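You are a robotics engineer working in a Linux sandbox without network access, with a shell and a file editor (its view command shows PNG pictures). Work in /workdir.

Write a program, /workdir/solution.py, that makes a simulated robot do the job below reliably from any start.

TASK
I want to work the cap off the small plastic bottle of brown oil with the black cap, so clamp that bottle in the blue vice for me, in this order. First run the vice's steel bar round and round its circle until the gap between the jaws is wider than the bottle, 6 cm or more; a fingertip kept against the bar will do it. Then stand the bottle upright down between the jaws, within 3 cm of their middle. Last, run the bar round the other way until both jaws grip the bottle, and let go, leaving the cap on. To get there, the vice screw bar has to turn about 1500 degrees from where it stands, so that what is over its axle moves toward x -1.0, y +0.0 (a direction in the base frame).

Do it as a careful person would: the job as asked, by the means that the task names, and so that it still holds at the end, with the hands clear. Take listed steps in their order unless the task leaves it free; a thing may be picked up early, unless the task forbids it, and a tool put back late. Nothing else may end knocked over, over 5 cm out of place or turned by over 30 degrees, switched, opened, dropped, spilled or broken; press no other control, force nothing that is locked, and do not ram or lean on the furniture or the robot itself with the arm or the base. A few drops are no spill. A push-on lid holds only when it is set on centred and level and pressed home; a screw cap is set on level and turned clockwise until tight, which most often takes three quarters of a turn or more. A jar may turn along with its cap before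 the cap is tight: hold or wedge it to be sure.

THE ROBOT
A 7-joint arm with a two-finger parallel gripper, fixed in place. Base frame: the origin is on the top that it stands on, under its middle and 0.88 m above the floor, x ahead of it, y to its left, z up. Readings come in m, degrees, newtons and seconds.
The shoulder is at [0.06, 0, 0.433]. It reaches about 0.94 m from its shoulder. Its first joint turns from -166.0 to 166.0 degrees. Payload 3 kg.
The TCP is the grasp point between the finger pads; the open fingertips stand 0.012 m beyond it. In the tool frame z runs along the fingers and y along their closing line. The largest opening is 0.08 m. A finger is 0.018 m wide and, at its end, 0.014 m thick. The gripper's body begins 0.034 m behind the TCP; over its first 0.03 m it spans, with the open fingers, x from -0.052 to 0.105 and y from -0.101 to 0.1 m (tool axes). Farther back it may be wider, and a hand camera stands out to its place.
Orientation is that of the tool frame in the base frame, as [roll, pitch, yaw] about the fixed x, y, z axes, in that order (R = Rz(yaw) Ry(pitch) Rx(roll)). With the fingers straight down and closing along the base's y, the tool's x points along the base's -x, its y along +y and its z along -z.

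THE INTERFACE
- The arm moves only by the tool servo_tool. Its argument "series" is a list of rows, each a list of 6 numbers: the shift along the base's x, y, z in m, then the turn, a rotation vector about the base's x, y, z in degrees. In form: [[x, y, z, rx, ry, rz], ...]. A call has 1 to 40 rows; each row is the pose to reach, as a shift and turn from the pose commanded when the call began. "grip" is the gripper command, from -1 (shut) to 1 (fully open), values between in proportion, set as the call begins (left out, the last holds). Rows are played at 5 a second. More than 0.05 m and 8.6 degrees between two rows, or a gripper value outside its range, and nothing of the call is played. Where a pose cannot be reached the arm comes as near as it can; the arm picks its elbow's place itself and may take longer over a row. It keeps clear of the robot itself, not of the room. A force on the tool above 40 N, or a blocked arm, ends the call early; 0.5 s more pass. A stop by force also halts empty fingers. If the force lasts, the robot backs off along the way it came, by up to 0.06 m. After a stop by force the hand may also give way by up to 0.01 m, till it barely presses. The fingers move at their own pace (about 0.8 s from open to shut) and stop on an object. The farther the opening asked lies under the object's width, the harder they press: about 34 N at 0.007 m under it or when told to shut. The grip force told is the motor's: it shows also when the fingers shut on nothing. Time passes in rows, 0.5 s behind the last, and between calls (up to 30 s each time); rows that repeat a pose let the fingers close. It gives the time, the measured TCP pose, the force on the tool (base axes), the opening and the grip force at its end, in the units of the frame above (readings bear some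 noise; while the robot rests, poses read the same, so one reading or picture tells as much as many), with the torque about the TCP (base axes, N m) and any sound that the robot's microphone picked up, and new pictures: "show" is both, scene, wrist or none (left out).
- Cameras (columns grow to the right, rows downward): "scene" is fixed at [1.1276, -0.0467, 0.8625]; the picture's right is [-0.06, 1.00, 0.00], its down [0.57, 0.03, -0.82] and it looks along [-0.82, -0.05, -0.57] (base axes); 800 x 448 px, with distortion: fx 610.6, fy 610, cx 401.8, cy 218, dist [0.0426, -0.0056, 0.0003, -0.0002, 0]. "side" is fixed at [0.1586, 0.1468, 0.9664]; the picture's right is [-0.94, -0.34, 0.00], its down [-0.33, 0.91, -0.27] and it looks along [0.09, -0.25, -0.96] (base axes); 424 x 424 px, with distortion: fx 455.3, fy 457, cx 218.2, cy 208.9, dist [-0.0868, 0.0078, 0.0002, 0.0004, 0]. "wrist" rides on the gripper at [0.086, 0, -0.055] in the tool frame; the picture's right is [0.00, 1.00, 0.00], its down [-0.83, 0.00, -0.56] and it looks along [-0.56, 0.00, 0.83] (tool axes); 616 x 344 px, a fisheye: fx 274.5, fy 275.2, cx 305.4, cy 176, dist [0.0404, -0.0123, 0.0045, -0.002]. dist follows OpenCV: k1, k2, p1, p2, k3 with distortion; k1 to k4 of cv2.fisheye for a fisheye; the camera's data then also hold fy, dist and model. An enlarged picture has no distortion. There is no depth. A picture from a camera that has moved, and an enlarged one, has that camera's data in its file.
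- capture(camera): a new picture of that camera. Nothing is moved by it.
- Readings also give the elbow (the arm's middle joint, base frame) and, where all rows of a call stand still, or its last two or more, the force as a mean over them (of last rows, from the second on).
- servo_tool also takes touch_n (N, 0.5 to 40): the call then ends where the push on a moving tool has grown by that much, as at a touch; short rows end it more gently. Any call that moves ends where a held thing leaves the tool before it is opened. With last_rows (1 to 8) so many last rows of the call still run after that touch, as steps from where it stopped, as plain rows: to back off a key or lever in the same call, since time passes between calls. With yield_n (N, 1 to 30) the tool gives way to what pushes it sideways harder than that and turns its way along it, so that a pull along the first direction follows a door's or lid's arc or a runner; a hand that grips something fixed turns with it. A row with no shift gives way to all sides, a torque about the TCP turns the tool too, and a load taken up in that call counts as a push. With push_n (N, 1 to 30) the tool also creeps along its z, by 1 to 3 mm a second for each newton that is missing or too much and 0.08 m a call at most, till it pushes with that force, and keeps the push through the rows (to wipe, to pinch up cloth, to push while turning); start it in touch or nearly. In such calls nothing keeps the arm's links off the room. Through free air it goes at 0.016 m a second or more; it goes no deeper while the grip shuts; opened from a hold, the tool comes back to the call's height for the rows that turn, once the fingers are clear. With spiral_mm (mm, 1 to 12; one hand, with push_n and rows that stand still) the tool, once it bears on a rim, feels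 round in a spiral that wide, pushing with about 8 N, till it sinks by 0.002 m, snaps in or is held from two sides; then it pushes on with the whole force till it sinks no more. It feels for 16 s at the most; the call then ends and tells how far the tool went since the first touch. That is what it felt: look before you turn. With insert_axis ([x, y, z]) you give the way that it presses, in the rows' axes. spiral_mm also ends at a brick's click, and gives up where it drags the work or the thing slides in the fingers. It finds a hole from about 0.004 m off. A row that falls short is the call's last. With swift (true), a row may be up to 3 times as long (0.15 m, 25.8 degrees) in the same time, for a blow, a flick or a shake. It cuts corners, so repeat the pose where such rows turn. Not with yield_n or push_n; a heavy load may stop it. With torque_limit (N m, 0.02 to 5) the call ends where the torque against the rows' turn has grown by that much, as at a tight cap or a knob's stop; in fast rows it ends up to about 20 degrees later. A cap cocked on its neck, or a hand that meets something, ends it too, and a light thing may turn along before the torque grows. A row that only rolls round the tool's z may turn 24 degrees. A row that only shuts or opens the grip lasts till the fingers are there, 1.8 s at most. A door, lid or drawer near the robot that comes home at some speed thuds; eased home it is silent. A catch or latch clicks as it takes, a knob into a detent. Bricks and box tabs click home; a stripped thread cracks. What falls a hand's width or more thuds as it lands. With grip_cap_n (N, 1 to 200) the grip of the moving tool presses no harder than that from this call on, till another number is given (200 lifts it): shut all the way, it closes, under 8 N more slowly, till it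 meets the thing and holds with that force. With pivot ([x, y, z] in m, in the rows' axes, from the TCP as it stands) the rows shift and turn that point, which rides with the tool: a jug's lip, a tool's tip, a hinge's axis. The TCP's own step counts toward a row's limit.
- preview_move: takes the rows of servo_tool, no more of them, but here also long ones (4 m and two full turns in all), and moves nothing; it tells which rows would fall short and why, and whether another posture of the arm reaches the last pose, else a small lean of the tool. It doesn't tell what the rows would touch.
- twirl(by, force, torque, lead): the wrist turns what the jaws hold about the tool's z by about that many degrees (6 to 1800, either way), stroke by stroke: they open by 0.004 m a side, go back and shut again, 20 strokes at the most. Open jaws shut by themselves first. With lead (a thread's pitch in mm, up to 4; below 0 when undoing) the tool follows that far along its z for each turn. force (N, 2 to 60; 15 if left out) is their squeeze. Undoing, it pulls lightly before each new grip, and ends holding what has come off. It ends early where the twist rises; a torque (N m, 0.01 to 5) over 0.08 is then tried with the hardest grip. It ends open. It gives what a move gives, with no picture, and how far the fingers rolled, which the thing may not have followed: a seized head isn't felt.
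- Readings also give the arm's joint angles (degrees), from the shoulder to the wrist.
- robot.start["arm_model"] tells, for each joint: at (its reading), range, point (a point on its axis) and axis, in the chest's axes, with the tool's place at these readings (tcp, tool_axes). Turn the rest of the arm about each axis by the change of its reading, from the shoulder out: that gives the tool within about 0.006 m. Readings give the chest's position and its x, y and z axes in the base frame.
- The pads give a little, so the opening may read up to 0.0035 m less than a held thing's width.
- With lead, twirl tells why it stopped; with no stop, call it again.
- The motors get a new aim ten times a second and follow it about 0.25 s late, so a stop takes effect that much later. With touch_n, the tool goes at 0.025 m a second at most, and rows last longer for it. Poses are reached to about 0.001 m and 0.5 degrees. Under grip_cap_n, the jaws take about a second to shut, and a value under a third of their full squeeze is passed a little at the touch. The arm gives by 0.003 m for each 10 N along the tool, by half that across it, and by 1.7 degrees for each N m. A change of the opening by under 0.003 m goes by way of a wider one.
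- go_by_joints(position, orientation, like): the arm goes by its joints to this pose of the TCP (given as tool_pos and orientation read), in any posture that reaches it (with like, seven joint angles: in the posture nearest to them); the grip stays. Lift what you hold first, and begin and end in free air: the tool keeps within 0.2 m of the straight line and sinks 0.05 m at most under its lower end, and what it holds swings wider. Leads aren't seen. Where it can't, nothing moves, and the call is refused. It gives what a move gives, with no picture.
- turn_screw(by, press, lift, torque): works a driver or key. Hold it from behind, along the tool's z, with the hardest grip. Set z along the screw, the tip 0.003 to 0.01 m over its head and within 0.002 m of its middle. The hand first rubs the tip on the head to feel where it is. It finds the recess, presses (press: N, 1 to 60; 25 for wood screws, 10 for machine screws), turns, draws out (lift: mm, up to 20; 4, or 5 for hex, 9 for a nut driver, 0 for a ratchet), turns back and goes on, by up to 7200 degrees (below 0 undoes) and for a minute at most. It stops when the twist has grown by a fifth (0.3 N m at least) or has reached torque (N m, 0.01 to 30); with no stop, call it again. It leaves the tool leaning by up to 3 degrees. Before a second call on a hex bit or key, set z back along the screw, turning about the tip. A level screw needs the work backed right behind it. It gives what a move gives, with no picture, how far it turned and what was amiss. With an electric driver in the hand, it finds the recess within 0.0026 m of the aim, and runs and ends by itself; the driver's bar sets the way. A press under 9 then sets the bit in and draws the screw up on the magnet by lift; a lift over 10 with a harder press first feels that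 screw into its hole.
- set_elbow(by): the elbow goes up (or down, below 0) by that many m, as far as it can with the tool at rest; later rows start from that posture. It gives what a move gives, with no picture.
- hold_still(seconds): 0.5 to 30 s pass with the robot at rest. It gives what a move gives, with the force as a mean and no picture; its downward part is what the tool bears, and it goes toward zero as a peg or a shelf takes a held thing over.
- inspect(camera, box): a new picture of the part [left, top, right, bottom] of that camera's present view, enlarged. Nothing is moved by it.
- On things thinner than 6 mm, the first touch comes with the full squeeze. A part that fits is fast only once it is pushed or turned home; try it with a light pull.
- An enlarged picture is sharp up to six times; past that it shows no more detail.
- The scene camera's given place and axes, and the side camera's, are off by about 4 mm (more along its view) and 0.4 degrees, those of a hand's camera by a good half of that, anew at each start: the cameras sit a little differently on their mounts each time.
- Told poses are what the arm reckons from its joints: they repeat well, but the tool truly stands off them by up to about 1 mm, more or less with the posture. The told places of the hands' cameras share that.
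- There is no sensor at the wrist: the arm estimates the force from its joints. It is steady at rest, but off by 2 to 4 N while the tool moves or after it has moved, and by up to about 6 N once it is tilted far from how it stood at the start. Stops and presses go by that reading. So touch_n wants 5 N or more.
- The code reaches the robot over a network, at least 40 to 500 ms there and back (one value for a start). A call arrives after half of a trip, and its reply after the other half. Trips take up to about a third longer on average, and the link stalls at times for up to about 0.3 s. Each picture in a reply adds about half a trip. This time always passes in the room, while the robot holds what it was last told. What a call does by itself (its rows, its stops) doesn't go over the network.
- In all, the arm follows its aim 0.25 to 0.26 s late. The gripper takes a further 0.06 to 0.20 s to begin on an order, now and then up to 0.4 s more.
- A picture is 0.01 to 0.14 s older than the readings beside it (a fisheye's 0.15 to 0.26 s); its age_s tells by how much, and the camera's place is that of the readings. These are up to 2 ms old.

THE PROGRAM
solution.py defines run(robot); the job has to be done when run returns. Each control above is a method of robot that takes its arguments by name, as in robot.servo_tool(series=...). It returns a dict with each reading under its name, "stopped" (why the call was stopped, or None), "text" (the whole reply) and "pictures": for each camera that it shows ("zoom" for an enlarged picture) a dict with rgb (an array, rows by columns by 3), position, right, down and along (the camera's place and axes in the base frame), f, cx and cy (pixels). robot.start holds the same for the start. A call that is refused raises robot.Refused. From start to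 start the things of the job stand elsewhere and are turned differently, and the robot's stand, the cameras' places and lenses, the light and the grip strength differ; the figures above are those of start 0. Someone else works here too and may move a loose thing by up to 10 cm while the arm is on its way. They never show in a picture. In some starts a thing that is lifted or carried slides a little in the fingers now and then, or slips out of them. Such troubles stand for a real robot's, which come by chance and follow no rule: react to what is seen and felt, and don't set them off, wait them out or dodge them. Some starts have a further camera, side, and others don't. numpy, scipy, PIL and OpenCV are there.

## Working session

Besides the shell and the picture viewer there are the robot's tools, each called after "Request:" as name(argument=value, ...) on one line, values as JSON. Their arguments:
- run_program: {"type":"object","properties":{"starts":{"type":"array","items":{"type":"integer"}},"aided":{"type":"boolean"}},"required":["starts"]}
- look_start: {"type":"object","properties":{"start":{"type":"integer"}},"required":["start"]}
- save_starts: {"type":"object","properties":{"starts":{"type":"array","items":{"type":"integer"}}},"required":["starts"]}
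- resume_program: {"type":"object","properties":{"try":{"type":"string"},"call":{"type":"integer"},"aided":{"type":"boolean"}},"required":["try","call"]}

Start 0 reads:
clock: 0.0
tool_pos: [0.2447, -0.3137, 0.4374]
orientation: [179.9, 0.0, 179.9]
force: [0.0, 0.0, 0.0]
moment: [0.0, 0.0, 0.0]
gripper_width: 0.08
grasp_force: 0.1
joint angles: [-59.2, -33.2, -0.3, 149.8, -0.2, 63.5, -59.3]
elbow: [0.0059, 0.0891, 0.7429]
chest position: [0.0001, -0.0, 0.433]
chest axes: [[1.0, 0.0, 0.0], [0.0, 1.0, 0.0], [0.0, 0.0, 1.0]]
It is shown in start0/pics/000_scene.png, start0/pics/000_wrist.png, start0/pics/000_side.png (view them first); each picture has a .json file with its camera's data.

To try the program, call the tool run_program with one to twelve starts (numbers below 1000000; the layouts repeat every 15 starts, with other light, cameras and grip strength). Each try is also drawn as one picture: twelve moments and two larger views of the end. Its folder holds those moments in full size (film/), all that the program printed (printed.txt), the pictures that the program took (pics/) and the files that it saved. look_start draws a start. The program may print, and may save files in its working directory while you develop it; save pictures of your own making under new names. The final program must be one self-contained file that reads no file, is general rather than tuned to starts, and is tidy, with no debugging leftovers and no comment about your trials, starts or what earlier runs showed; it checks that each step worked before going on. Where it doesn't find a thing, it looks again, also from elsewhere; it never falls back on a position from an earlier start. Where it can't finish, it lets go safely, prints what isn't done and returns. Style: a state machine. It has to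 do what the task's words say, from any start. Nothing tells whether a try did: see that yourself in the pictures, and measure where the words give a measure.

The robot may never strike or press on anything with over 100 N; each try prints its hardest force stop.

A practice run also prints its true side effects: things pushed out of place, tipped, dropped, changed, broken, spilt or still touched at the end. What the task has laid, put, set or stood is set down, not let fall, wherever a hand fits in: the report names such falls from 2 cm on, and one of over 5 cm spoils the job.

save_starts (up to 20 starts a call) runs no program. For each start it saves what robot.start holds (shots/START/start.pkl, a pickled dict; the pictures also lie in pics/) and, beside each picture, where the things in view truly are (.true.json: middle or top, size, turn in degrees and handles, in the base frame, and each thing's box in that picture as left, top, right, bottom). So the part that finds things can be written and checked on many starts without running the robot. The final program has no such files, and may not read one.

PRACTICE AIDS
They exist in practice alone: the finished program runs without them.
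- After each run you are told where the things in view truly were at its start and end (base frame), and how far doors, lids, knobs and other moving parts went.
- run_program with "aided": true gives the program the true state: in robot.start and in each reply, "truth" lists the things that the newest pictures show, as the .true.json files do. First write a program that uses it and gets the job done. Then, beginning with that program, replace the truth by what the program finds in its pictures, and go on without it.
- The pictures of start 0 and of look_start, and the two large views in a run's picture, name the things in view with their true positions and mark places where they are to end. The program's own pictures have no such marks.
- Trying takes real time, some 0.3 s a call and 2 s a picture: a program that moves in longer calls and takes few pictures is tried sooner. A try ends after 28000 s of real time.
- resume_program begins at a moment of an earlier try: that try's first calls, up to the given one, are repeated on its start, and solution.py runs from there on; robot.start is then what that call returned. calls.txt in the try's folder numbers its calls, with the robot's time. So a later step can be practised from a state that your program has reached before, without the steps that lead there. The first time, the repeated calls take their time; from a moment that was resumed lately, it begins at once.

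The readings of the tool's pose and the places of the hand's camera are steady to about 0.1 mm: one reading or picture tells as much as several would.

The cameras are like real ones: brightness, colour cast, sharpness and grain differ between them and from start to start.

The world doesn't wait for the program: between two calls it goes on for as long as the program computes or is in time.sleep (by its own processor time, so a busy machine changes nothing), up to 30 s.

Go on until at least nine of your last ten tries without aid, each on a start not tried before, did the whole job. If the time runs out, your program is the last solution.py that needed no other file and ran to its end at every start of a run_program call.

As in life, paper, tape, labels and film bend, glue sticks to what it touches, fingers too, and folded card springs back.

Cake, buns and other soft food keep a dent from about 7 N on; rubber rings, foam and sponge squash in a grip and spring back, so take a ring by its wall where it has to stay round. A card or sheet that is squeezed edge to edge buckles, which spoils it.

```bash
cd /workdir; ls -laR . | head -50; cat start0/pics/*.json; nproc; python3 -c "import cv2, scipy, numpy; print(cv2.__version__, scipy.__version__, numpy.__version__)"
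```

```text
.:
total 16
drwxr-xr-x  4 agent agent 4096 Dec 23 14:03 .
drwxr-xr-x 22 root  root  4096 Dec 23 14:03 ..
drwxr-xr-x  2 agent agent 4096 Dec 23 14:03 pics
drwxr-xr-x  3 agent agent 4096 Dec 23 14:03 start0

./pics:
total 8
drwxr-xr-x 2 agent agent 4096 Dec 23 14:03 .
drwxr-xr-x 4 agent agent 4096 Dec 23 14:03 ..

./start0:
total 12
drwxr-xr-x 3 agent agent 4096 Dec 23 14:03 .
drwxr-xr-x 4 agent agent 4096 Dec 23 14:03 ..
drwxr-xr-x 2 agent agent 4096 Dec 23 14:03 pics

./start0/pics:
total 1072
drwxr-xr-x 2 agent agent   4096 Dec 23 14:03 .
drwxr-xr-x 3 agent agent   4096 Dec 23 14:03 ..
-rw-r--r-- 1 agent agent    276 Jan  1  1970 000_scene.json
-rw-r--r-- 1 agent agent 557257 Jan  1  1970 000_scene.png
-rw-r--r-- 1 agent agent    276 Jan  1  1970 000_side.json
-rw-r--r-- 1 agent agent 239524 Jan  1  1970 000_side.png
-rw-r--r-- 1 agent agent    272 Jan  1  1970 000_wrist.json
-rw-r--r-- 1 agent agent 274394 Jan  1  1970 000_wrist.png
{"position": [1.1276, -0.0467, 0.8625], "right": [-0.0559, 0.9984, 0.0], "down": [0.5712, 0.032, -0.8202], "along": [-0.8189, -0.0459, -0.5721], "f": 610.6, "cx": 401.8, "cy": 218.0, "fy": 610.0, "dist": [0.0426, -0.0056, 0.0003, -0.0002, 0], "model": "radial", "age_s": 0.02}{"position": [0.1586, 0.1468, 0.9664], "right": [-0.9409, -0.3387, 0.0], "down": [-0.3262, 0.9061, -0.2695], "along": [0.0913, -0.2536, -0.963], "f": 455.3, "cx": 218.2, "cy": 208.9, "fy": 457.0, "dist": [-0.0868, 0.0078, 0.0002, 0.0004, 0], "model": "radial", "age_s": 0.036}{"position": [0.1592, -0.3133, 0.4923], "right": [0.0018, 1.0, 0.0002], "down": [0.8265, -0.0016, 0.563], "along": [0.5629, -0.0009, -0.8265], "f": 274.5, "cx": 305.4, "cy": 176.0, "fy": 275.2, "dist": [0.0404, -0.0123, 0.0045, -0.002], "model": "fisheye", "age_s": 0.245}2
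4.12.0 1.16.1 2.3.5
```

View /workdir/start0/pics/000_scene.png

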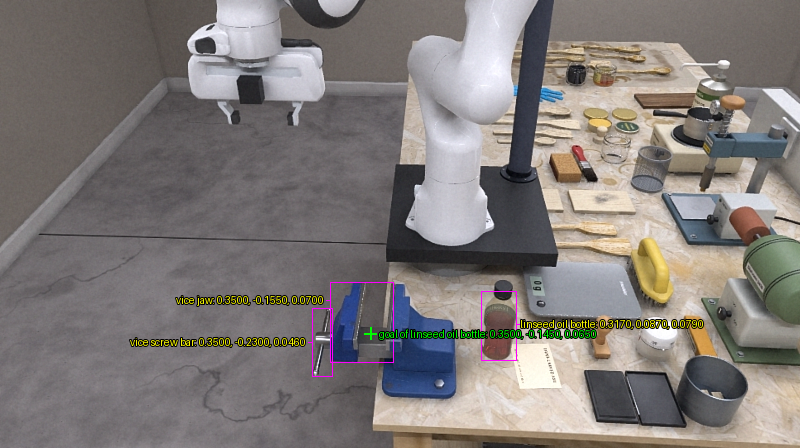

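View /workdir/start0/pics/000_wrist.png

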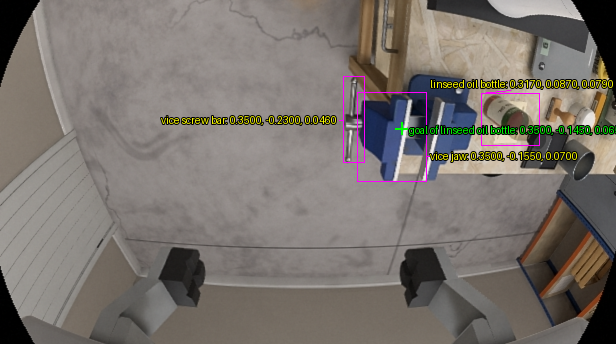

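View /workdir/start0/pics/000_side.png

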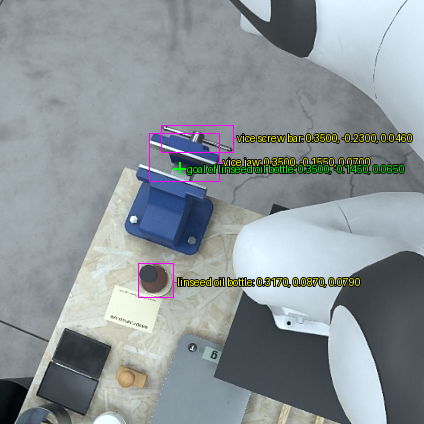

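Request:
save_starts(starts=[0,1,2,3,4,5,6,7,8,9,10,11,12,13,14,15,16,17,18,19])

```text
shots/0: start.pkl, pics/000_scene.true.json, pics/000_wrist.true.json, pics/000_side.true.json
shots/1: start.pkl, pics/000_scene.true.json, pics/000_wrist.true.json, pics/000_side.true.json
shots/2: start.pkl, pics/000_scene.true.json, pics/000_wrist.true.json, pics/000_side.true.json
shots/3: start.pkl, pics/000_scene.true.json, pics/000_wrist.true.json, pics/000_side.true.json
shots/4: start.pkl, pics/000_scene.true.json, pics/000_wrist.true.json, pics/000_side.true.json
shots/5: start.pkl, pics/000_scene.true.json, pics/000_wrist.true.json, pics/000_side.true.json
shots/6: start.pkl, pics/000_scene.true.json, pics/000_wrist.true.json, pics/000_side.true.json
shots/7: start.pkl, pics/000_scene.true.json, pics/000_wrist.true.json, pics/000_side.true.json
shots/8: start.pkl, pics/000_scene.true.json, pics/000_wrist.true.json, pics/000_side.true.json
shots/9: start.pkl, pics/000_scene.true.json, pics/000_wrist.true.json, pics/000_side.true.json
shots/10: start.pkl, pics/000_scene.true.json, pics/000_wrist.true.json, pics/000_side.true.json
shots/11: start.pkl, pics/000_scene.true.json, pics/000_wrist.true.json, pics/000_side.true.json
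shots/12: start.pkl, pics/000_scene.true.json, pics/000_wrist.true.json, pics/000_side.true.json
shots/13: start.pkl, pics/000_scene.true.json, pics/000_wrist.true.json, pics/000_side.true.json
shots/14: start.pkl, pics/000_scene.true.json, pics/000_wrist.true.json, pics/000_side.true.json
shots/15: start.pkl, pics/000_scene.true.json, pics/000_wrist.true.json, pics/000_side.true.json
shots/16: start.pkl, pics/000_scene.true.json, pics/000_wrist.true.json, pics/000_side.true.json
shots/17: start.pkl, pics/000_scene.true.json, pics/000_wrist.true.json, pics/000_side.true.json
shots/18: start.pkl, pics/000_scene.true.json, pics/000_wrist.true.json, pics/000_side.true.json
shots/19: start.pkl, pics/000_scene.true.json, pics/000_wrist.true.json, pics/000_side.true.json
```

```bash
cd /workdir; ls shots/0 shots/0/pics; for c in scene wrist side; do cat shots/0/pics/000_$c.true.json; echo; done; python3 -c "
import pickle
d=pickle.load(open('shots/0/start.pkl','rb'))
for k,v in d.items():
    if k=='pictures':
        for c,p in v.items(): print(c,{a:(b if a!='rgb' else b.shape) for a,b in p.items()})
    else: print(k,':',v)
"
```

```text
shots/0:
pics
start.pkl

shots/0/pics:
000_scene.json
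000_scene.png
000_scene.true.json
000_side.json
000_side.png
000_side.true.json
000_wrist.json
000_wrist.png
000_wrist.true.json
{"time_s": 0.0, "things": [{"name": "vice screw bar", "centre": [0.35, -0.23, 0.046], "handles": [[0.35, -0.232, 0.046]], "moves": "turns", "axis": [0.0, -1.0, 0.0], "pivot": [0.35, -0.214, 0.046], "now": 2700.0, "shut_open": [0.0, 200.0], "box": [312, 308, 332, 376]}, {"name": "linseed oil bottle", "centre": [0.317, 0.087, 0.079], "size": [0.056, 0.056, 0.158], "yaw": -82.0, "tilt": 0, "foot_top_z": [0.0, 0.158], "box": [481, 291, 516, 360]}, {"name": "vice jaw", "centre": [0.35, -0.155, 0.07], "moves": "slides", "axis": [0.0, -1.0, 0.0], "now": 0.045, "shut_open": [0.0, 0.08], "box": [330, 282, 393, 362]}]}
{"time_s": 0.0, "things": [{"name": "vice screw bar", "centre": [0.35, -0.23, 0.046], "handles": [[0.35, -0.232, 0.046]], "moves": "turns", "axis": [0.0, -1.0, 0.0], "pivot": [0.35, -0.214, 0.046], "now": 2700.0, "shut_open": [0.0, 200.0], "box": [343, 76, 364, 162]}, {"name": "linseed oil bottle", "centre": [0.317, 0.087, 0.079], "size": [0.056, 0.056, 0.158], "yaw": -82.0, "tilt": 0, "foot_top_z": [0.0, 0.158], "box": [481, 93, 539, 145]}, {"name": "vice jaw", "centre": [0.35, -0.155, 0.07], "moves": "slides", "axis": [0.0, -1.0, 0.0], "now": 0.045, "shut_open": [0.0, 0.08], "box": [357, 92, 426, 181]}]}
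{"time_s": 0.0, "things": [{"name": "vice screw bar", "centre": [0.35, -0.23, 0.046], "handles": [[0.35, -0.232, 0.046]], "moves": "turns", "axis": [0.0, -1.0, 0.0], "pivot": [0.35, -0.214, 0.046], "now": 2700.0, "shut_open": [0.0, 200.0], "box": [161, 125, 233, 152]}, {"name": "linseed oil bottle", "centre": [0.317, 0.087, 0.079], "size": [0.056, 0.056, 0.158], "yaw": -82.0, "tilt": 0, "foot_top_z": [0.0, 0.158], "box": [138, 263, 173, 297]}, {"name": "vice jaw", "centre": [0.35, -0.155, 0.07], "moves": "slides", "axis": [0.0, -1.0, 0.0], "now": 0.045, "shut_open": [0.0, 0.08], "box": [149, 133, 219, 181]}]}
stopped : None
text : clock: 0.0
tool_pos: [0.2447, -0.3137, 0.4374]
orientation: [179.9, 0.0, 179.9]
force: [0.0, 0.0, 0.0]
moment: [0.0, 0.0, 0.0]
gripper_width: 0.08
grasp_force: 0.1
joint angles: [-59.2, -33.2, -0.3, 149.8, -0.2, 63.5, -59.3]
elbow: [0.0059, 0.0891, 0.7429]
chest position: [0.0001, -0.0, 0.433]
chest axes: [[1.0, 0.0, 0.0], [0.0, 1.0, 0.0], [0.0, 0.0, 1.0]]
clock : 0.0
tool_pos : [0.2447, -0.3137, 0.4374]
orientation : [179.9, 0.0, 179.9]
force : [0.0, 0.0, 0.0]
moment : [0.0, 0.0, 0.0]
gripper_width : 0.08
grasp_force : 0.1
joint angles : [-59.2, -33.2, -0.3, 149.8, -0.2, 63.5, -59.3]
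elbow : [0.0059, 0.0891, 0.7429]
chest position : [0.0001, -0.0, 0.433]
chest axes : [[1.0, 0.0, 0.0], [0.0, 1.0, 0.0], [0.0, 0.0, 1.0]]
scene {'position': array([ 1.1276, -0.0467,  0.8625]), 'right': array([-0.0559,  0.9984,  0.    ]), 'down': array([ 0.5712,  0.032 , -0.8202]), 'along': array([-0.8189, -0.0459, -0.5721]), 'f': 610.6, 'cx': 401.8, 'cy': 218.0, 'fy': 610.0, 'dist': array([ 0.0426, -0.0056,  0.0003, -0.0002,  0.    ]), 'model': 'radial', 'age_s': 0.02, 'rgb': (448, 800, 3)}
wrist {'position': array([ 0.1592, -0.3133,  0.4923]), 'right': array([1.8e-03, 1.0e+00, 2.0e-04]), 'down': array([ 0.8265, -0.0016,  0.563 ]), 'along': array([ 0.5629, -0.0009, -0.8265]), 'f': 274.5, 'cx': 305.4, 'cy': 176.0, 'fy': 275.2, 'dist': array([ 0.0404, -0.0123,  0.0045, -0.002 ]), 'model': 'fisheye', 'age_s': 0.245, 'rgb': (344, 616, 3)}
side {'position': array([0.1586, 0.1468, 0.9664]), 'right': array([-0.9409, -0.3387,  0.    ]), 'down': array([-0.3262,  0.9061, -0.2695]), 'along': array([ 0.0913, -0.2536, -0.963 ]), 'f': 455.3, 'cx': 218.2, 'cy': 208.9, 'fy': 457.0, 'dist': array([-0.0868,  0.0078,  0.0002,  0.0004,  0.    ]), 'model': 'radial', 'age_s': 0.036, 'rgb': (424, 424, 3)}
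arm_model : {'at': [-59.16, -33.23, -0.34, 149.84, -0.16, 63.46, -59.31], 'range': [[-164.0, 164.0], [-99.0, 99.0], [-164.0, 164.0], [6.0, 174.0], [-164.0, 164.0], [-33.0, 179.0], [-209.0, 119.0]], 'point': [[0.06, 0.0, 0.0], [0.06, 0.0, 0.0], [-0.0288, 0.1487, 0.2644], [0.0062, 0.0892, 0.3096], [0.1998, -0.2381, 0.2114], [0.1998, -0.2381, 0.2114], [0.2446, -0.3137, 0.1043]], 'axis': [[0.0, 0.0, 1.0], [0.8586, 0.5127, 0.0], [-0.281, 0.4705, 0.8365], [0.8611, 0.5084, 0.0033], [0.4558, -0.7692, -0.4479], [0.8605, 0.5094, 0.0008], [0.0001, 0.0014, -1.0]], 'slides': [False, False, False, False, False, False, False], 'tcp': [0.2446, -0.3136, 0.0043], 'tool_axes': [[-1.0, 0.0011, -0.0001], [0.0011, 1.0, 0.0014], [0.0001, 0.0014, -1.0]]}
```

```bash
cd /workdir; python3 -c "
import pickle,json
for s in range(20):
    d=pickle.load(open(f'shots/{s}/start.pkl','rb'))
    print(s,d['tool_pos'],d['orientation'],d.get('chest position'),d.get('joint angles'),[(c,[round(x,2) for x in p['position']],p['rgb'].shape[:2],p['f']) for c,p in d['pictures'].items()])
    t=json.load(open(f'shots/{s}/pics/000_scene.true.json'))
    for o in (t if isinstance(t,list) else t.get('things',t)): print('    ',o)
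"
```

```text
0 [0.2447, -0.3137, 0.4374] [179.9, 0.0, 179.9] [0.0001, -0.0, 0.433] [-59.2, -33.2, -0.3, 149.8, -0.2, 63.5, -59.3] [('scene', [np.float64(1.13), np.float64(-0.05), np.float64(0.86)], (448, 800), 610.6), ('wrist', [np.float64(0.16), np.float64(-0.31), np.float64(0.49)], (344, 616), 274.5), ('side', [np.float64(0.16), np.float64(0.15), np.float64(0.97)], (424, 424), 455.3)]
     {'name': 'vice screw bar', 'centre': [0.35, -0.23, 0.046], 'handles': [[0.35, -0.232, 0.046]], 'moves': 'turns', 'axis': [0.0, -1.0, 0.0], 'pivot': [0.35, -0.214, 0.046], 'now': 2700.0, 'shut_open': [0.0, 200.0], 'box': [312, 308, 332, 376]}
     {'name': 'linseed oil bottle', 'centre': [0.317, 0.087, 0.079], 'size': [0.056, 0.056, 0.158], 'yaw': -82.0, 'tilt': 0, 'foot_top_z': [0.0, 0.158], 'box': [481, 291, 516, 360]}
     {'name': 'vice jaw', 'centre': [0.35, -0.155, 0.07], 'moves': 'slides', 'axis': [0.0, -1.0, 0.0], 'now': 0.045, 'shut_open': [0.0, 0.08], 'box': [330, 282, 393, 362]}
1 [0.4089, -0.2614, 0.3781] [-179.9, 0.0, -179.9] [0.0001, -0.0002, 0.4331] [8.3, -21.2, -44.1, 143.3, -18.3, 53.6, -22.8] [('scene', [np.float64(0.83), np.float64(0.08), np.float64(0.67)], (448, 800), 610.6), ('wrist', [np.float64(0.32), np.float64(-0.26), np.float64(0.43)], (344, 616), 274.5), ('side', [np.float64(0.18), np.float64(0.16), np.float64(0.94)], (424, 424), 472.4)]
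     {'name': 'vice screw bar', 'centre': [0.35, -0.23, 0.046], 'handles': [[0.35, -0.232, 0.046]], 'moves': 'turns', 'axis': [0.0, -1.0, 0.0], 'pivot': [0.35, -0.214, 0.046], 'now': 2700.0, 'shut_open': [0.0, 200.0], 'box': [265, 326, 325, 420]}
     {'name': 'linseed oil bottle', 'centre': [0.336, 0.038, 0.079], 'size': [0.056, 0.056, 0.158], 'yaw': -4.0, 'tilt': 0, 'foot_top_z': [0.0, 0.158], 'box': [478, 356, 532, 451]}
     {'name': 'vice jaw', 'centre': [0.35, -0.155, 0.07], 'moves': 'slides', 'axis': [0.0, -1.0, 0.0], 'now': 0.045, 'shut_open': [0.0, 0.08], 'box': [297, 298, 381, 415]}
     {'name': 'lid', 'centre': [0.336, 0.038, 0.154], 'size': [0.031, 0.031, 0.016], 'yaw': -4.0, 'tilt': 0, 'foot_top_z': [0.146, 0.162], 'box': [496, 336, 525, 366]}
2 [0.4118, -0.2564, 0.367] [-179.9, 0.0, 179.9] [0.0, -0.0003, 0.433] [11.7, -21.0, -47.1, 144.1, -19.6, 52.2, -21.1] [('scene', [np.float64(1.04), np.float64(0.12), np.float64(1.07)], (448, 800), 610.6), ('wrist', [np.float64(0.33), np.float64(-0.26), np.float64(0.42)], (344, 616), 274.5), ('side', [np.float64(0.4), np.float64(0.15), np.float64(0.98)], (424, 424), 500.3)]
     {'name': 'vice screw bar', 'centre': [0.45, -0.23, 0.046], 'handles': [[0.45, -0.232, 0.046]], 'moves': 'turns', 'axis': [0.0, -1.0, 0.0], 'pivot': [0.45, -0.214, 0.046], 'now': 2700.0, 'shut_open': [0.0, 200.0], 'box': [287, 287, 320, 359]}
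     {'name': 'linseed oil bottle', 'centre': [0.407, 0.093, 0.079], 'size': [0.056, 0.056, 0.158], 'yaw': -7.0, 'tilt': 0, 'foot_top_z': [0.0, 0.158], 'box': [456, 309, 490, 362]}
     {'name': 'vice jaw', 'centre': [0.45, -0.155, 0.07], 'moves': 'slides', 'axis': [0.0, -1.0, 0.0], 'now': 0.045, 'shut_open': [0.0, 0.08], 'box': [307, 274, 359, 349]}
     {'name': 'lid', 'centre': [0.407, 0.093, 0.154], 'size': [0.031, 0.031, 0.016], 'yaw': -7.0, 'tilt': 0, 'foot_top_z': [0.146, 0.162], 'box': [468, 296, 486, 316]}
3 [0.452, -0.1752, 0.3832] [-180.0, -0.1, 180.0] [0.0001, -0.0, 0.4331] [-0.1, -18.4, -23.5, 144.4, -9.1, 53.0, -17.0] [('scene', [np.float64(1.11), np.float64(0.22), np.float64(0.91)], (448, 800), 610.6), ('wrist', [np.float64(0.37), np.float64(-0.18), np.float64(0.44)], (344, 616), 274.5), ('side', [np.float64(0.09), np.float64(0.14), np.float64(0.93)], (424, 424), 524.8)]
     {'name': 'vice screw bar', 'centre': [0.4, -0.23, 0.046], 'handles': [[0.4, -0.232, 0.046]], 'moves': 'turns', 'axis': [0.0, -1.0, 0.0], 'pivot': [0.4, -0.214, 0.046], 'now': 2700.0, 'shut_open': [0.0, 200.0], 'box': [277, 292, 317, 353]}
     {'name': 'linseed oil bottle', 'centre': [0.38, 0.038, 0.079], 'size': [0.056, 0.056, 0.158], 'yaw': 178.0, 'tilt': 0, 'foot_top_z': [0.0, 0.158], 'box': [420, 310, 452, 374]}
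     {'name': 'vice jaw', 'centre': [0.4, -0.155, 0.07], 'moves': 'slides', 'axis': [0.0, -1.0, 0.0], 'now': 0.045, 'shut_open': [0.0, 0.08], 'box': [298, 272, 354, 350]}
     {'name': 'lid', 'centre': [0.38, 0.038, 0.154], 'size': [0.031, 0.031, 0.016], 'yaw': 178.0, 'tilt': 0, 'foot_top_z': [0.146, 0.162], 'box': [429, 296, 446, 315]}
4 [0.2629, -0.3366, 0.448] [-180.0, 0.0, 179.9] [-0.0001, 0.0, 0.433] [-57.9, -28.1, -0.9, 144.3, -0.4, 63.8, -58.4] [('scene', [np.float64(0.76), np.float64(-0.13), np.float64(0.81)], (448, 800), 610.6), ('wrist', [np.float64(0.18), np.float64(-0.34), np.float64(0.5)], (344, 616), 274.5), ('side', [np.float64(0.22), np.float64(0.05), np.float64(0.99)], (424, 424), 524.8)]
     {'name': 'vice screw bar', 'centre': [0.4, -0.23, 0.046], 'handles': [[0.4, -0.232, 0.046]], 'moves': 'turns', 'axis': [0.0, -1.0, 0.0], 'pivot': [0.4, -0.214, 0.046], 'now': 2700.0, 'shut_open': [0.0, 200.0], 'box': [315, 330, 340, 449]}
     {'name': 'linseed oil bottle', 'centre': [0.358, 0.067, 0.079], 'size': [0.056, 0.056, 0.158], 'yaw': 81.0, 'tilt': 0, 'foot_top_z': [0.0, 0.158], 'box': [520, 319, 575, 392]}
     {'name': 'vice jaw', 'centre': [0.4, -0.155, 0.07], 'moves': 'slides', 'axis': [0.0, -1.0, 0.0], 'now': 0.045, 'shut_open': [0.0, 0.08], 'box': [337, 309, 418, 423]}
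5 [0.189, -0.3422, 0.3471] [-180.0, 0.0, 179.9] [-0.0001, 0.0001, 0.4329] [-68.9, -25.3, -0.5, 158.0, -0.2, 47.3, -69.0] [('scene', [np.float64(0.84), np.float64(-0.04), np.float64(0.7)], (448, 800), 610.6), ('wrist', [np.float64(0.1), np.float64(-0.34), np.float64(0.4)], (344, 616), 274.5), ('side', [np.float64(0.29), np.float64(0.14), np.float64(0.93)], (424, 424), 524.8)]
     {'name': 'vice screw bar', 'centre': [0.4, -0.23, 0.046], 'handles': [[0.4, -0.232, 0.046]], 'moves': 'turns', 'axis': [0.0, -1.0, 0.0], 'pivot': [0.4, -0.214, 0.046], 'now': 2700.0, 'shut_open': [0.0, 200.0], 'box': [263, 342, 305, 451]}
     {'name': 'linseed oil bottle', 'centre': [0.379, 0.054, 0.079], 'size': [0.056, 0.056, 0.158], 'yaw': 10.0, 'tilt': 0, 'foot_top_z': [0.0, 0.158], 'box': [489, 350, 545, 442]}
     {'name': 'vice jaw', 'centre': [0.4, -0.155, 0.07], 'moves': 'slides', 'axis': [0.0, -1.0, 0.0], 'now': 0.045, 'shut_open': [0.0, 0.08], 'box': [291, 314, 377, 433]}
6 [0.4836, 0.0317, 0.385] [180.0, -0.1, -179.9] [-0.0001, 0.0001, 0.4328] [2.7, -17.8, 1.5, 145.1, 0.6, 52.8, 3.7] [('scene', [np.float64(1.09), np.float64(-0.17), np.float64(1.04)], (448, 800), 610.6), ('wrist', [np.float64(0.4), np.float64(0.03), np.float64(0.44)], (344, 616), 274.5), ('side', [np.float64(0.09), np.float64(-0.19), np.float64(0.94)], (424, 424), 488.5)]
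     {'name': 'vice screw bar', 'centre': [0.45, -0.23, 0.046], 'handles': [[0.45, -0.232, 0.046]], 'moves': 'turns', 'axis': [0.0, -1.0, 0.0], 'pivot': [0.45, -0.214, 0.046], 'now': 2700.0, 'shut_open': [0.0, 200.0], 'box': [312, 297, 330, 373]}
     {'name': 'linseed oil bottle', 'centre': [0.422, 0.045, 0.079], 'size': [0.056, 0.056, 0.158], 'yaw': -168.0, 'tilt': 0, 'foot_top_z': [0.0, 0.158], 'box': [446, 277, 479, 330]}
     {'name': 'vice jaw', 'centre': [0.45, -0.155, 0.07], 'moves': 'slides', 'axis': [0.0, -1.0, 0.0], 'now': 0.045, 'shut_open': [0.0, 0.08], 'box': [328, 274, 387, 353]}
     {'name': 'lid', 'centre': [0.422, 0.045, 0.154], 'size': [0.031, 0.031, 0.016], 'yaw': -168.0, 'tilt': 0, 'foot_top_z': [0.146, 0.162], 'box': [457, 263, 475, 282]}
     {'name': 'pasteboard care card', 'centre': [0.45, 0.155, 0.0], 'size': [0.105, 0.074, 0.001], 'yaw': 4.0, 'tilt': 0, 'foot_top_z': [0.0, 0.001], 'box': [491, 301, 544, 351]}
     {'name': 'bench scale tare button', 'centre': [0.305, 0.184, 0.019], 'handles': [[0.305, 0.184, 0.021]], 'moves': 'slides', 'axis': [0.0, 0.0, -1.0], 'now': -0.0, 'shut_open': [0.0, 0.002], 'box': [509, 258, 518, 266]}
     {'name': 'rubber stamp', 'centre': [0.4, 0.28, 0.039], 'size': [0.06, 0.032, 0.078], 'yaw': 0.0, 'tilt': 0, 'foot_top_z': [0.0, 0.078], 'box': [559, 273, 584, 311]}
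7 [0.462, 0.207, 0.4163] [179.9, 0.0, -180.0] [-0.0002, -0.0, 0.4329] [25.3, -15.4, 1.9, 137.8, 0.7, 57.5, 26.7] [('scene', [np.float64(0.89), np.float64(0.1), np.float64(0.72)], (448, 800), 610.6), ('wrist', [np.float64(0.38), np.float64(0.21), np.float64(0.47)], (344, 616), 274.5), ('side', [np.float64(0.13), np.float64(-0.2), np.float64(1.0)], (424, 424), 419.8)]
     {'name': 'vice screw bar', 'centre': [0.35, -0.23, 0.046], 'handles': [[0.35, -0.232, 0.046]], 'moves': 'turns', 'axis': [0.0, -1.0, 0.0], 'pivot': [0.35, -0.214, 0.046], 'now': 2700.0, 'shut_open': [0.0, 200.0], 'box': [204, 309, 253, 400]}
     {'name': 'linseed oil bottle', 'centre': [0.329, 0.073, 0.079], 'size': [0.056, 0.056, 0.158], 'yaw': 174.0, 'tilt': 0, 'foot_top_z': [0.0, 0.158], 'box': [423, 319, 467, 404]}
     {'name': 'vice jaw', 'centre': [0.35, -0.155, 0.07], 'moves': 'slides', 'axis': [0.0, -1.0, 0.0], 'now': 0.045, 'shut_open': [0.0, 0.08], 'box': [231, 282, 312, 384]}
     {'name': 'lid', 'centre': [0.329, 0.073, 0.154], 'size': [0.031, 0.031, 0.016], 'yaw': 174.0, 'tilt': 0, 'foot_top_z': [0.146, 0.162], 'box': [436, 301, 461, 325]}
     {'name': 'ink pad', 'centre': [0.415, 0.274, 0.007], 'size': [0.106, 0.068, 0.014], 'yaw': 0.0, 'tilt': 0, 'foot_top_z': [0.0, 0.014], 'box': [562, 422, 619, 452]}
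     {'name': 'rubber stamp', 'centre': [0.3, 0.28, 0.039], 'size': [0.06, 0.032, 0.078], 'yaw': 0.0, 'tilt': 0, 'foot_top_z': [0.0, 0.078], 'box': [578, 352, 610, 409]}
     {'name': 'pasteboard care card', 'centre': [0.35, 0.155, 0.0], 'size': [0.105, 0.074, 0.001], 'yaw': 4.0, 'tilt': 0, 'foot_top_z': [0.0, 0.001], 'box': [473, 376, 529, 445]}
     {'name': 'dial', 'centre': [0.3, 0.38, 0.048], 'moves': 'turns', 'axis': [0.0, 0.0, -1.0], 'pivot': [0.3, 0.38, 0.039], 'now': 0.0, 'shut_open': [0.0, 355.0], 'box': [645, 359, 698, 406]}
     {'name': 'ink pad lid', 'centre': [0.415, 0.347, 0.003], 'moves': 'turns', 'axis': [-1.0, 0.0, 0.0], 'pivot': [0.415, 0.311, 0.009], 'now': 180.0, 'shut_open': [0.0, 180.0], 'box': [618, 429, 679, 452]}
8 [0.4559, 0.0842, 0.4322] [-180.0, 0.0, -179.9] [-0.0001, -0.0001, 0.4331] [9.8, -25.1, 2.0, 144.2, 0.9, 60.8, 11.2] [('scene', [np.float64(0.87), np.float64(-0.08), np.float64(0.69)], (448, 800), 610.6), ('wrist', [np.float64(0.37), np.float64(0.08), np.float64(0.49)], (344, 616), 274.5), ('side', [np.float64(0.11), np.float64(-0.18), np.float64(0.96)], (424, 424), 456.2)]
     {'name': 'vice screw bar', 'centre': [0.35, -0.23, 0.046], 'handles': [[0.35, -0.232, 0.046]], 'moves': 'turns', 'axis': [0.0, -1.0, 0.0], 'pivot': [0.35, -0.214, 0.046], 'now': 2700.0, 'shut_open': [0.0, 200.0], 'box': [246, 325, 273, 432]}
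     {'name': 'linseed oil bottle', 'centre': [0.322, 0.056, 0.079], 'size': [0.056, 0.056, 0.158], 'yaw': 5.0, 'tilt': 0, 'foot_top_z': [0.0, 0.158], 'box': [456, 292, 504, 383]}
     {'name': 'vice jaw', 'centre': [0.35, -0.155, 0.07], 'moves': 'slides', 'axis': [0.0, -1.0, 0.0], 'now': 0.045, 'shut_open': [0.0, 0.08], 'box': [270, 287, 362, 404]}
     {'name': 'lid', 'centre': [0.322, 0.056, 0.154], 'size': [0.031, 0.031, 0.016], 'yaw': 5.0, 'tilt': 0, 'foot_top_z': [0.146, 0.162], 'box': [473, 275, 499, 301]}
9 [0.5133, -0.0351, 0.4475] [-180.0, 0.0, -180.0] [0.0, 0.0, 0.433] [-4.4, -16.7, 0.0, 134.3, 0.0, 62.4, -4.4] [('scene', [np.float64(0.95), np.float64(-0.16), np.float64(0.62)], (448, 800), 610.6), ('wrist', [np.float64(0.43), np.float64(-0.03), np.float64(0.5)], (344, 616), 274.5), ('side', [np.float64(0.42), np.float64(-0.18), np.float64(0.98)], (424, 424), 503.1)]
     {'name': 'vice screw bar', 'centre': [0.4, -0.23, 0.046], 'handles': [[0.4, -0.232, 0.046]], 'moves': 'turns', 'axis': [0.0, -1.0, 0.0], 'pivot': [0.4, -0.214, 0.046], 'now': 2700.0, 'shut_open': [0.0, 200.0], 'box': [270, 340, 297, 447]}
     {'name': 'linseed oil bottle', 'centre': [0.357, 0.081, 0.079], 'size': [0.056, 0.056, 0.158], 'yaw': -173.0, 'tilt': 0, 'foot_top_z': [0.0, 0.158], 'box': [496, 279, 545, 377]}
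     {'name': 'vice jaw', 'centre': [0.4, -0.155, 0.07], 'moves': 'slides', 'axis': [0.0, -1.0, 0.0], 'now': 0.045, 'shut_open': [0.0, 0.08], 'box': [295, 296, 390, 419]}
     {'name': 'lid', 'centre': [0.357, 0.081, 0.154], 'size': [0.031, 0.031, 0.016], 'yaw': -173.0, 'tilt': 0, 'foot_top_z': [0.146, 0.162], 'box': [514, 263, 541, 287]}
10 [0.3427, -0.3653, 0.4468] [-179.9, 0.0, 179.9] [-0.0001, -0.0001, 0.4331] [15.7, -33.7, -59.8, 131.5, -30.8, 69.8, -27.7] [('scene', [np.float64(0.9), np.float64(0.06), np.float64(0.67)], (448, 800), 610.6), ('wrist', [np.float64(0.26), np.float64(-0.36), np.float64(0.5)], (344, 616), 274.5), ('side', [np.float64(0.34), np.float64(-0.03), np.float64(1.02)], (424, 424), 483.3)]
     {'name': 'vice screw bar', 'centre': [0.4, -0.23, 0.046], 'handles': [[0.4, -0.232, 0.046]], 'moves': 'turns', 'axis': [0.0, -1.0, 0.0], 'pivot': [0.4, -0.214, 0.046], 'now': 2700.0, 'shut_open': [0.0, 200.0], 'box': [265, 328, 322, 423]}
     {'name': 'linseed oil bottle', 'centre': [0.368, 0.079, 0.079], 'size': [0.056, 0.056, 0.158], 'yaw': -95.0, 'tilt': 0, 'foot_top_z': [0.0, 0.158], 'box': [511, 349, 568, 449]}
     {'name': 'vice jaw', 'centre': [0.4, -0.155, 0.07], 'moves': 'slides', 'axis': [0.0, -1.0, 0.0], 'now': 0.045, 'shut_open': [0.0, 0.08], 'box': [297, 300, 403, 415]}
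11 [0.4681, 0.2681, 0.3725] [-180.0, -0.1, 179.9] [0.0001, -0.0001, 0.4331] [29.3, -5.9, 3.9, 134.7, 0.6, 51.3, 32.9] [('scene', [np.float64(1.0), np.float64(-0.05), np.float64(0.67)], (448, 800), 610.6), ('wrist', [np.float64(0.38), np.float64(0.27), np.float64(0.43)], (344, 616), 274.5), ('side', [np.float64(0.2), np.float64(-0.18), np.float64(1.02)], (424, 424), 485.9)]
     {'name': 'vice screw bar', 'centre': [0.45, -0.23, 0.046], 'handles': [[0.45, -0.232, 0.046]], 'moves': 'turns', 'axis': [0.0, -1.0, 0.0], 'pivot': [0.45, -0.214, 0.046], 'now': 2700.0, 'shut_open': [0.0, 200.0], 'box': [195, 345, 224, 451]}
     {'name': 'linseed oil bottle', 'centre': [0.407, 0.075, 0.079], 'size': [0.056, 0.056, 0.158], 'yaw': -102.0, 'tilt': 0, 'foot_top_z': [0.0, 0.158], 'box': [422, 294, 466, 385]}
     {'name': 'vice jaw', 'centre': [0.45, -0.155, 0.07], 'moves': 'slides', 'axis': [0.0, -1.0, 0.0], 'now': 0.045, 'shut_open': [0.0, 0.08], 'box': [219, 305, 342, 423]}
     {'name': 'lid', 'centre': [0.407, 0.075, 0.154], 'size': [0.031, 0.031, 0.016], 'yaw': -102.0, 'tilt': 0, 'foot_top_z': [0.146, 0.162], 'box': [434, 277, 459, 301]}
     {'name': 'dial', 'centre': [0.4, 0.38, 0.048], 'moves': 'turns', 'axis': [0.0, 0.0, -1.0], 'pivot': [0.4, 0.38, 0.039], 'now': 0.0, 'shut_open': [0.0, 355.0], 'box': [630, 309, 679, 350]}
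     {'name': 'rubber stamp', 'centre': [0.4, 0.28, 0.039], 'size': [0.06, 0.032, 0.078], 'yaw': 0.0, 'tilt': 0, 'foot_top_z': [0.0, 0.078], 'box': [566, 313, 600, 371]}
     {'name': 'ink pad', 'centre': [0.515, 0.274, 0.007], 'size': [0.106, 0.068, 0.014], 'yaw': 0.0, 'tilt': 0, 'foot_top_z': [0.0, 0.014], 'box': [570, 384, 653, 452]}
     {'name': 'soak timer', 'centre': [0.4, 0.38, 0.017], 'size': [0.062, 0.062, 0.034], 'yaw': 0.0, 'tilt': 0, 'foot_top_z': [0.0, 0.035], 'box': [625, 328, 675, 366]}
     {'name': 'ink pad lid', 'centre': [0.515, 0.347, 0.003], 'moves': 'turns', 'axis': [-1.0, 0.0, 0.0], 'pivot': [0.515, 0.311, 0.009], 'now': 180.0, 'shut_open': [0.0, 180.0], 'box': [620, 378, 715, 453]}
     {'name': 'offcut tin', 'centre': [0.52, 0.43, 0.035], 'size': [0.094, 0.092, 0.07], 'yaw': 0.0, 'tilt': 0, 'foot_top_z': [0.0, 0.07], 'box': [688, 351, 788, 447]}
     {'name': 'pasteboard care card', 'centre': [0.45, 0.155, 0.0], 'size': [0.105, 0.074, 0.001], 'yaw': 4.0, 'tilt': 0, 'foot_top_z': [0.0, 0.001], 'box': [469, 358, 546, 427]}
     {'name': 'ash offcut', 'centre': [0.514, 0.409, 0.01], 'size': [0.03, 0.016, 0.012], 'yaw': -10.0, 'tilt': 0, 'foot_top_z': [0.004, 0.016]}
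     {'name': 'bench scale tare button', 'centre': [0.305, 0.184, 0.019], 'handles': [[0.305, 0.184, 0.021]], 'moves': 'slides', 'axis': [0.0, 0.0, -1.0], 'now': -0.0, 'shut_open': [0.0, 0.002], 'box': [496, 302, 508, 311]}
     {'name': 'ash offcut', 'centre': [0.519, 0.43, 0.01], 'size': [0.034, 0.016, 0.012], 'yaw': 3.0, 'tilt': 0, 'foot_top_z': [0.004, 0.016]}
     {'name': 'felt buffing wheel', 'centre': [0.501, 0.6, 0.135], 'moves': 'turns', 'axis': [1.0, 0.0, 0.0], 'pivot': [0.5, 0.6, 0.135], 'now': 0.0, 'shut_open': [0.0, 360.0]}
     {'name': 'ash offcut', 'centre': [0.524, 0.451, 0.01], 'size': [0.038, 0.016, 0.012], 'yaw': 2.0, 'tilt': 0, 'foot_top_z': [0.004, 0.016], 'box': [732, 397, 753, 408]}
12 [0.4391, 0.1621, 0.4509] [180.0, 0.0, -179.9] [-0.0001, -0.0001, 0.4331] [21.6, -24.6, 1.4, 141.0, 0.6, 63.6, 22.5] [('scene', [np.float64(0.79), np.float64(-0.14), np.float64(0.83)], (448, 800), 608.8), ('wrist', [np.float64(0.35), np.float64(0.16), np.float64(0.51)], (344, 616), 274.5), ('side', [np.float64(0.16), np.float64(-0.13), np.float64(1.0)], (424, 424), 453.8)]
     {'name': 'vice screw bar', 'centre': [0.4, -0.23, 0.046], 'handles': [[0.4, -0.232, 0.046]], 'moves': 'turns', 'axis': [0.0, -1.0, 0.0], 'pivot': [0.4, -0.214, 0.046], 'now': 2700.0, 'shut_open': [0.0, 200.0], 'box': [239, 341, 265, 451]}
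     {'name': 'linseed oil bottle', 'centre': [0.379, 0.09, 0.079], 'size': [0.056, 0.056, 0.158], 'yaw': -101.0, 'tilt': 0, 'foot_top_z': [0.0, 0.158], 'box': [449, 286, 493, 354]}
     {'name': 'vice jaw', 'centre': [0.4, -0.155, 0.07], 'moves': 'slides', 'axis': [0.0, -1.0, 0.0], 'now': 0.045, 'shut_open': [0.0, 0.08], 'box': [259, 306, 346, 420]}
     {'name': 'lid', 'centre': [0.379, 0.09, 0.154], 'size': [0.031, 0.031, 0.016], 'yaw': -101.0, 'tilt': 0, 'foot_top_z': [0.146, 0.162], 'box': [465, 269, 489, 294]}
     {'name': 'rubber stamp', 'centre': [0.35, 0.28, 0.039], 'size': [0.06, 0.032, 0.078], 'yaw': 0.0, 'tilt': 0, 'foot_top_z': [0.0, 0.078], 'box': [557, 261, 591, 309]}
13 [0.4265, -0.2896, 0.453] [-180.0, 0.1, 180.0] [0.0001, -0.0002, 0.433] [4.7, -19.5, -39.8, 131.3, -13.6, 64.6, -27.4] [('scene', [np.float64(0.84), np.float64(0.01), np.float64(0.79)], (448, 800), 610.6), ('wrist', [np.float64(0.34), np.float64(-0.29), np.float64(0.51)], (344, 616), 274.5), ('side', [np.float64(0.16), np.float64(0.16), np.float64(0.99)], (424, 424), 384.8)]
     {'name': 'vice screw bar', 'centre': [0.4, -0.23, 0.046], 'handles': [[0.4, -0.232, 0.046]], 'moves': 'turns', 'axis': [0.0, -1.0, 0.0], 'pivot': [0.4, -0.214, 0.046], 'now': 2700.0, 'shut_open': [0.0, 200.0], 'box': [275, 322, 321, 425]}
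     {'name': 'linseed oil bottle', 'centre': [0.373, 0.088, 0.079], 'size': [0.056, 0.056, 0.158], 'yaw': 177.0, 'tilt': 0, 'foot_top_z': [0.0, 0.158], 'box': [508, 352, 562, 432]}
     {'name': 'vice jaw', 'centre': [0.4, -0.155, 0.07], 'moves': 'slides', 'axis': [0.0, -1.0, 0.0], 'now': 0.045, 'shut_open': [0.0, 0.08], 'box': [303, 301, 401, 408]}
14 [0.4003, -0.27, 0.4202] [-179.9, 0.0, -179.9] [-0.0, -0.0001, 0.4329] [-0.9, -23.2, -35.3, 140.2, -15.4, 59.9, -26.3] [('scene', [np.float64(0.82), np.float64(-0.11), np.float64(0.75)], (448, 800), 610.6), ('wrist', [np.float64(0.31), np.float64(-0.27), np.float64(0.48)], (344, 616), 274.5), ('side', [np.float64(0.34), np.float64(0.31), np.float64(1.28)], (424, 424), 524.8)]
     {'name': 'vice screw bar', 'centre': [0.4, -0.23, 0.046], 'handles': [[0.4, -0.232, 0.046]], 'moves': 'turns', 'axis': [0.0, -1.0, 0.0], 'pivot': [0.4, -0.214, 0.046], 'now': 2700.0, 'shut_open': [0.0, 200.0], 'box': [303, 337, 329, 451]}
     {'name': 'linseed oil bottle', 'centre': [0.359, 0.049, 0.079], 'size': [0.056, 0.056, 0.158], 'yaw': 88.0, 'tilt': 0, 'foot_top_z': [0.0, 0.158], 'box': [504, 318, 559, 402]}
     {'name': 'vice jaw', 'centre': [0.4, -0.155, 0.07], 'moves': 'slides', 'axis': [0.0, -1.0, 0.0], 'now': 0.045, 'shut_open': [0.0, 0.08], 'box': [326, 310, 410, 425]}
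     {'name': 'lid', 'centre': [0.359, 0.049, 0.154], 'size': [0.031, 0.031, 0.016], 'yaw': 88.0, 'tilt': 0, 'foot_top_z': [0.146, 0.162], 'box': [528, 302, 557, 331]}
15 [0.4816, 0.0587, 0.3635] [-179.9, 0.0, -179.9] [0.0, 0.0001, 0.433] [6.0, -15.8, 1.9, 146.7, 0.6, 49.0, 7.4] [('scene', [np.float64(1.01), np.float64(-0.19), np.float64(1.05)], (448, 800), 610.6), ('wrist', [np.float64(0.4), np.float64(0.06), np.float64(0.42)], (344, 616), 274.5), ('side', [np.float64(0.17), np.float64(-0.19), np.float64(0.97)], (424, 424), 475.4)]
     {'name': 'vice screw bar', 'centre': [0.35, -0.23, 0.046], 'handles': [[0.35, -0.232, 0.046]], 'moves': 'turns', 'axis': [0.0, -1.0, 0.0], 'pivot': [0.35, -0.214, 0.046], 'now': 2700.0, 'shut_open': [0.0, 200.0], 'box': [313, 277, 331, 350]}
     {'name': 'linseed oil bottle', 'centre': [0.317, 0.087, 0.079], 'size': [0.056, 0.056, 0.158], 'yaw': -82.0, 'tilt': 0, 'foot_top_z': [0.0, 0.158], 'box': [461, 245, 494, 296]}
     {'name': 'vice jaw', 'centre': [0.35, -0.155, 0.07], 'moves': 'slides', 'axis': [0.0, -1.0, 0.0], 'now': 0.045, 'shut_open': [0.0, 0.08], 'box': [327, 253, 388, 330]}
     {'name': 'lid', 'centre': [0.317, 0.087, 0.154], 'size': [0.031, 0.031, 0.016], 'yaw': -82.0, 'tilt': 0, 'foot_top_z': [0.146, 0.162], 'box': [479, 234, 490, 249]}
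     {'name': 'pasteboard care card', 'centre': [0.35, 0.155, 0.0], 'size': [0.105, 0.074, 0.001], 'yaw': 4.0, 'tilt': 0, 'foot_top_z': [0.0, 0.001], 'box': [489, 271, 538, 320]}
     {'name': 'ink pad', 'centre': [0.415, 0.274, 0.007], 'size': [0.106, 0.068, 0.014], 'yaw': 0.0, 'tilt': 0, 'foot_top_z': [0.0, 0.014], 'box': [553, 286, 605, 338]}
     {'name': 'rubber stamp', 'centre': [0.3, 0.28, 0.039], 'size': [0.06, 0.032, 0.078], 'yaw': 0.0, 'tilt': 0, 'foot_top_z': [0.0, 0.078], 'box': [551, 240, 574, 278]}
16 [0.4491, 0.0993, 0.4358] [180.0, -0.1, 180.0] [-0.0001, 0.0, 0.4329] [12.1, -25.8, 2.0, 144.2, 1.0, 61.6, 13.5] [('scene', [np.float64(1.23), np.float64(-0.04), np.float64(0.79)], (448, 800), 610.6), ('wrist', [np.float64(0.36), np.float64(0.1), np.float64(0.49)], (344, 616), 274.5), ('side', [np.float64(0.32), np.float64(-0.2), np.float64(1.34)], (424, 424), 524.8)]
     {'name': 'vice screw bar', 'centre': [0.35, -0.23, 0.046], 'handles': [[0.35, -0.232, 0.046]], 'moves': 'turns', 'axis': [0.0, -1.0, 0.0], 'pivot': [0.35, -0.214, 0.046], 'now': 2700.0, 'shut_open': [0.0, 200.0], 'box': [297, 301, 316, 360]}
     {'name': 'linseed oil bottle', 'centre': [0.336, 0.038, 0.079], 'size': [0.056, 0.056, 0.158], 'yaw': -4.0, 'tilt': 0, 'foot_top_z': [0.0, 0.158], 'box': [436, 284, 468, 354]}
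     {'name': 'vice jaw', 'centre': [0.35, -0.155, 0.07], 'moves': 'slides', 'axis': [0.0, -1.0, 0.0], 'now': 0.045, 'shut_open': [0.0, 0.08], 'box': [314, 272, 375, 349]}
     {'name': 'lid', 'centre': [0.336, 0.038, 0.154], 'size': [0.031, 0.031, 0.016], 'yaw': -4.0, 'tilt': 0, 'foot_top_z': [0.146, 0.162], 'box': [446, 271, 463, 287]}
17 [0.4709, 0.1164, 0.3779] [-180.0, -0.1, -180.0] [0.0, -0.0001, 0.4329] [14.3, -16.9, 1.5, 145.3, 0.5, 51.6, 15.4] [('scene', [np.float64(0.94), np.float64(-0.08), np.float64(0.69)], (448, 800), 607.8), ('wrist', [np.float64(0.39), np.float64(0.12), np.float64(0.43)], (344, 616), 274.5), ('side', [np.float64(0.2), np.float64(-0.12), np.float64(1.0)], (424, 424), 524.8)]
     {'name': 'vice screw bar', 'centre': [0.45, -0.23, 0.046], 'handles': [[0.45, -0.232, 0.046]], 'moves': 'turns', 'axis': [0.0, -1.0, 0.0], 'pivot': [0.45, -0.214, 0.046], 'now': 2700.0, 'shut_open': [0.0, 200.0], 'box': [248, 342, 276, 451]}
     {'name': 'linseed oil bottle', 'centre': [0.407, 0.093, 0.079], 'size': [0.056, 0.056, 0.158], 'yaw': -7.0, 'tilt': 0, 'foot_top_z': [0.0, 0.158], 'box': [486, 306, 537, 396]}
     {'name': 'vice jaw', 'centre': [0.45, -0.155, 0.07], 'moves': 'slides', 'axis': [0.0, -1.0, 0.0], 'now': 0.045, 'shut_open': [0.0, 0.08], 'box': [272, 307, 363, 425]}
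     {'name': 'lid', 'centre': [0.407, 0.093, 0.154], 'size': [0.031, 0.031, 0.016], 'yaw': -7.0, 'tilt': 0, 'foot_top_z': [0.146, 0.162], 'box': [506, 288, 533, 315]}
     {'name': 'pasteboard care card', 'centre': [0.45, 0.155, 0.0], 'size': [0.105, 0.074, 0.001], 'yaw': 4.0, 'tilt': 0, 'foot_top_z': [0.0, 0.001], 'box': [524, 371, 600, 444]}
     {'name': 'rubber stamp', 'centre': [0.4, 0.28, 0.039], 'size': [0.06, 0.032, 0.078], 'yaw': 0.0, 'tilt': 0, 'foot_top_z': [0.0, 0.078], 'box': [622, 332, 662, 390]}
     {'name': 'bench scale tare button', 'centre': [0.305, 0.184, 0.019], 'handles': [[0.305, 0.184, 0.021]], 'moves': 'slides', 'axis': [0.0, 0.0, -1.0], 'now': -0.0, 'shut_open': [0.0, 0.002], 'box': [549, 312, 562, 321]}
     {'name': 'ink pad', 'centre': [0.515, 0.274, 0.007], 'size': [0.106, 0.068, 0.014], 'yaw': 0.0, 'tilt': 0, 'foot_top_z': [0.0, 0.014], 'box': [625, 407, 699, 453]}
     {'name': 'dial', 'centre': [0.4, 0.38, 0.048], 'moves': 'turns', 'axis': [0.0, 0.0, -1.0], 'pivot': [0.4, 0.38, 0.039], 'now': 0.0, 'shut_open': [0.0, 355.0], 'box': [692, 328, 746, 374]}
     {'name': 'ink pad lid', 'centre': [0.515, 0.347, 0.003], 'moves': 'turns', 'axis': [-1.0, 0.0, 0.0], 'pivot': [0.515, 0.311, 0.009], 'now': 180.0, 'shut_open': [0.0, 180.0], 'box': [679, 404, 763, 453]}
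18 [0.3388, -0.4091, 0.4068] [180.0, 0.0, -180.0] [0.0, 0.0001, 0.4329] [-54.5, -7.4, -1.2, 130.8, -0.2, 56.6, -55.6] [('scene', [np.float64(0.84), np.float64(-0.05), np.float64(0.74)], (448, 800), 610.6), ('wrist', [np.float64(0.25), np.float64(-0.41), np.float64(0.46)], (344, 616), 274.5), ('side', [np.float64(0.3), np.float64(0.12), np.float64(0.96)], (424, 424), 524.8)]
     {'name': 'vice screw bar', 'centre': [0.4, -0.23, 0.046], 'handles': [[0.4, -0.232, 0.046]], 'moves': 'turns', 'axis': [0.0, -1.0, 0.0], 'pivot': [0.4, -0.214, 0.046], 'now': 2700.0, 'shut_open': [0.0, 200.0], 'box': [314, 331, 355, 439]}
     {'name': 'linseed oil bottle', 'centre': [0.38, 0.038, 0.079], 'size': [0.056, 0.056, 0.158], 'yaw': 178.0, 'tilt': 0, 'foot_top_z': [0.0, 0.158], 'box': [518, 355, 575, 442]}
     {'name': 'vice jaw', 'centre': [0.4, -0.155, 0.07], 'moves': 'slides', 'axis': [0.0, -1.0, 0.0], 'now': 0.045, 'shut_open': [0.0, 0.08], 'box': [342, 308, 425, 420]}
19 [0.4729, -0.0764, 0.4156] [180.0, 0.0, -180.0] [0.0001, -0.0, 0.4331] [-10.5, -21.1, 0.0, 143.3, 0.0, 57.9, -10.4] [('scene', [np.float64(0.9), np.float64(-0.07), np.float64(0.69)], (448, 800), 610.6), ('wrist', [np.float64(0.39), np.float64(-0.08), np.float64(0.47)], (344, 616), 274.5), ('side', [np.float64(0.08), np.float64(-0.17), np.float64(0.96)], (424, 424), 524.8)]
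     {'name': 'vice screw bar', 'centre': [0.4, -0.23, 0.046], 'handles': [[0.4, -0.232, 0.046]], 'moves': 'turns', 'axis': [0.0, -1.0, 0.0], 'pivot': [0.4, -0.214, 0.046], 'now': 2700.0, 'shut_open': [0.0, 200.0], 'box': [272, 309, 301, 414]}
     {'name': 'linseed oil bottle', 'centre': [0.358, 0.067, 0.079], 'size': [0.056, 0.056, 0.158], 'yaw': 81.0, 'tilt': 0, 'foot_top_z': [0.0, 0.158], 'box': [491, 280, 541, 370]}
     {'name': 'vice jaw', 'centre': [0.4, -0.155, 0.07], 'moves': 'slides', 'axis': [0.0, -1.0, 0.0], 'now': 0.045, 'shut_open': [0.0, 0.08], 'box': [296, 275, 387, 388]}
     {'name': 'lid', 'centre': [0.358, 0.067, 0.154], 'size': [0.031, 0.031, 0.016], 'yaw': 81.0, 'tilt': 0, 'foot_top_z': [0.146, 0.162], 'box': [511, 263, 538, 290]}
```

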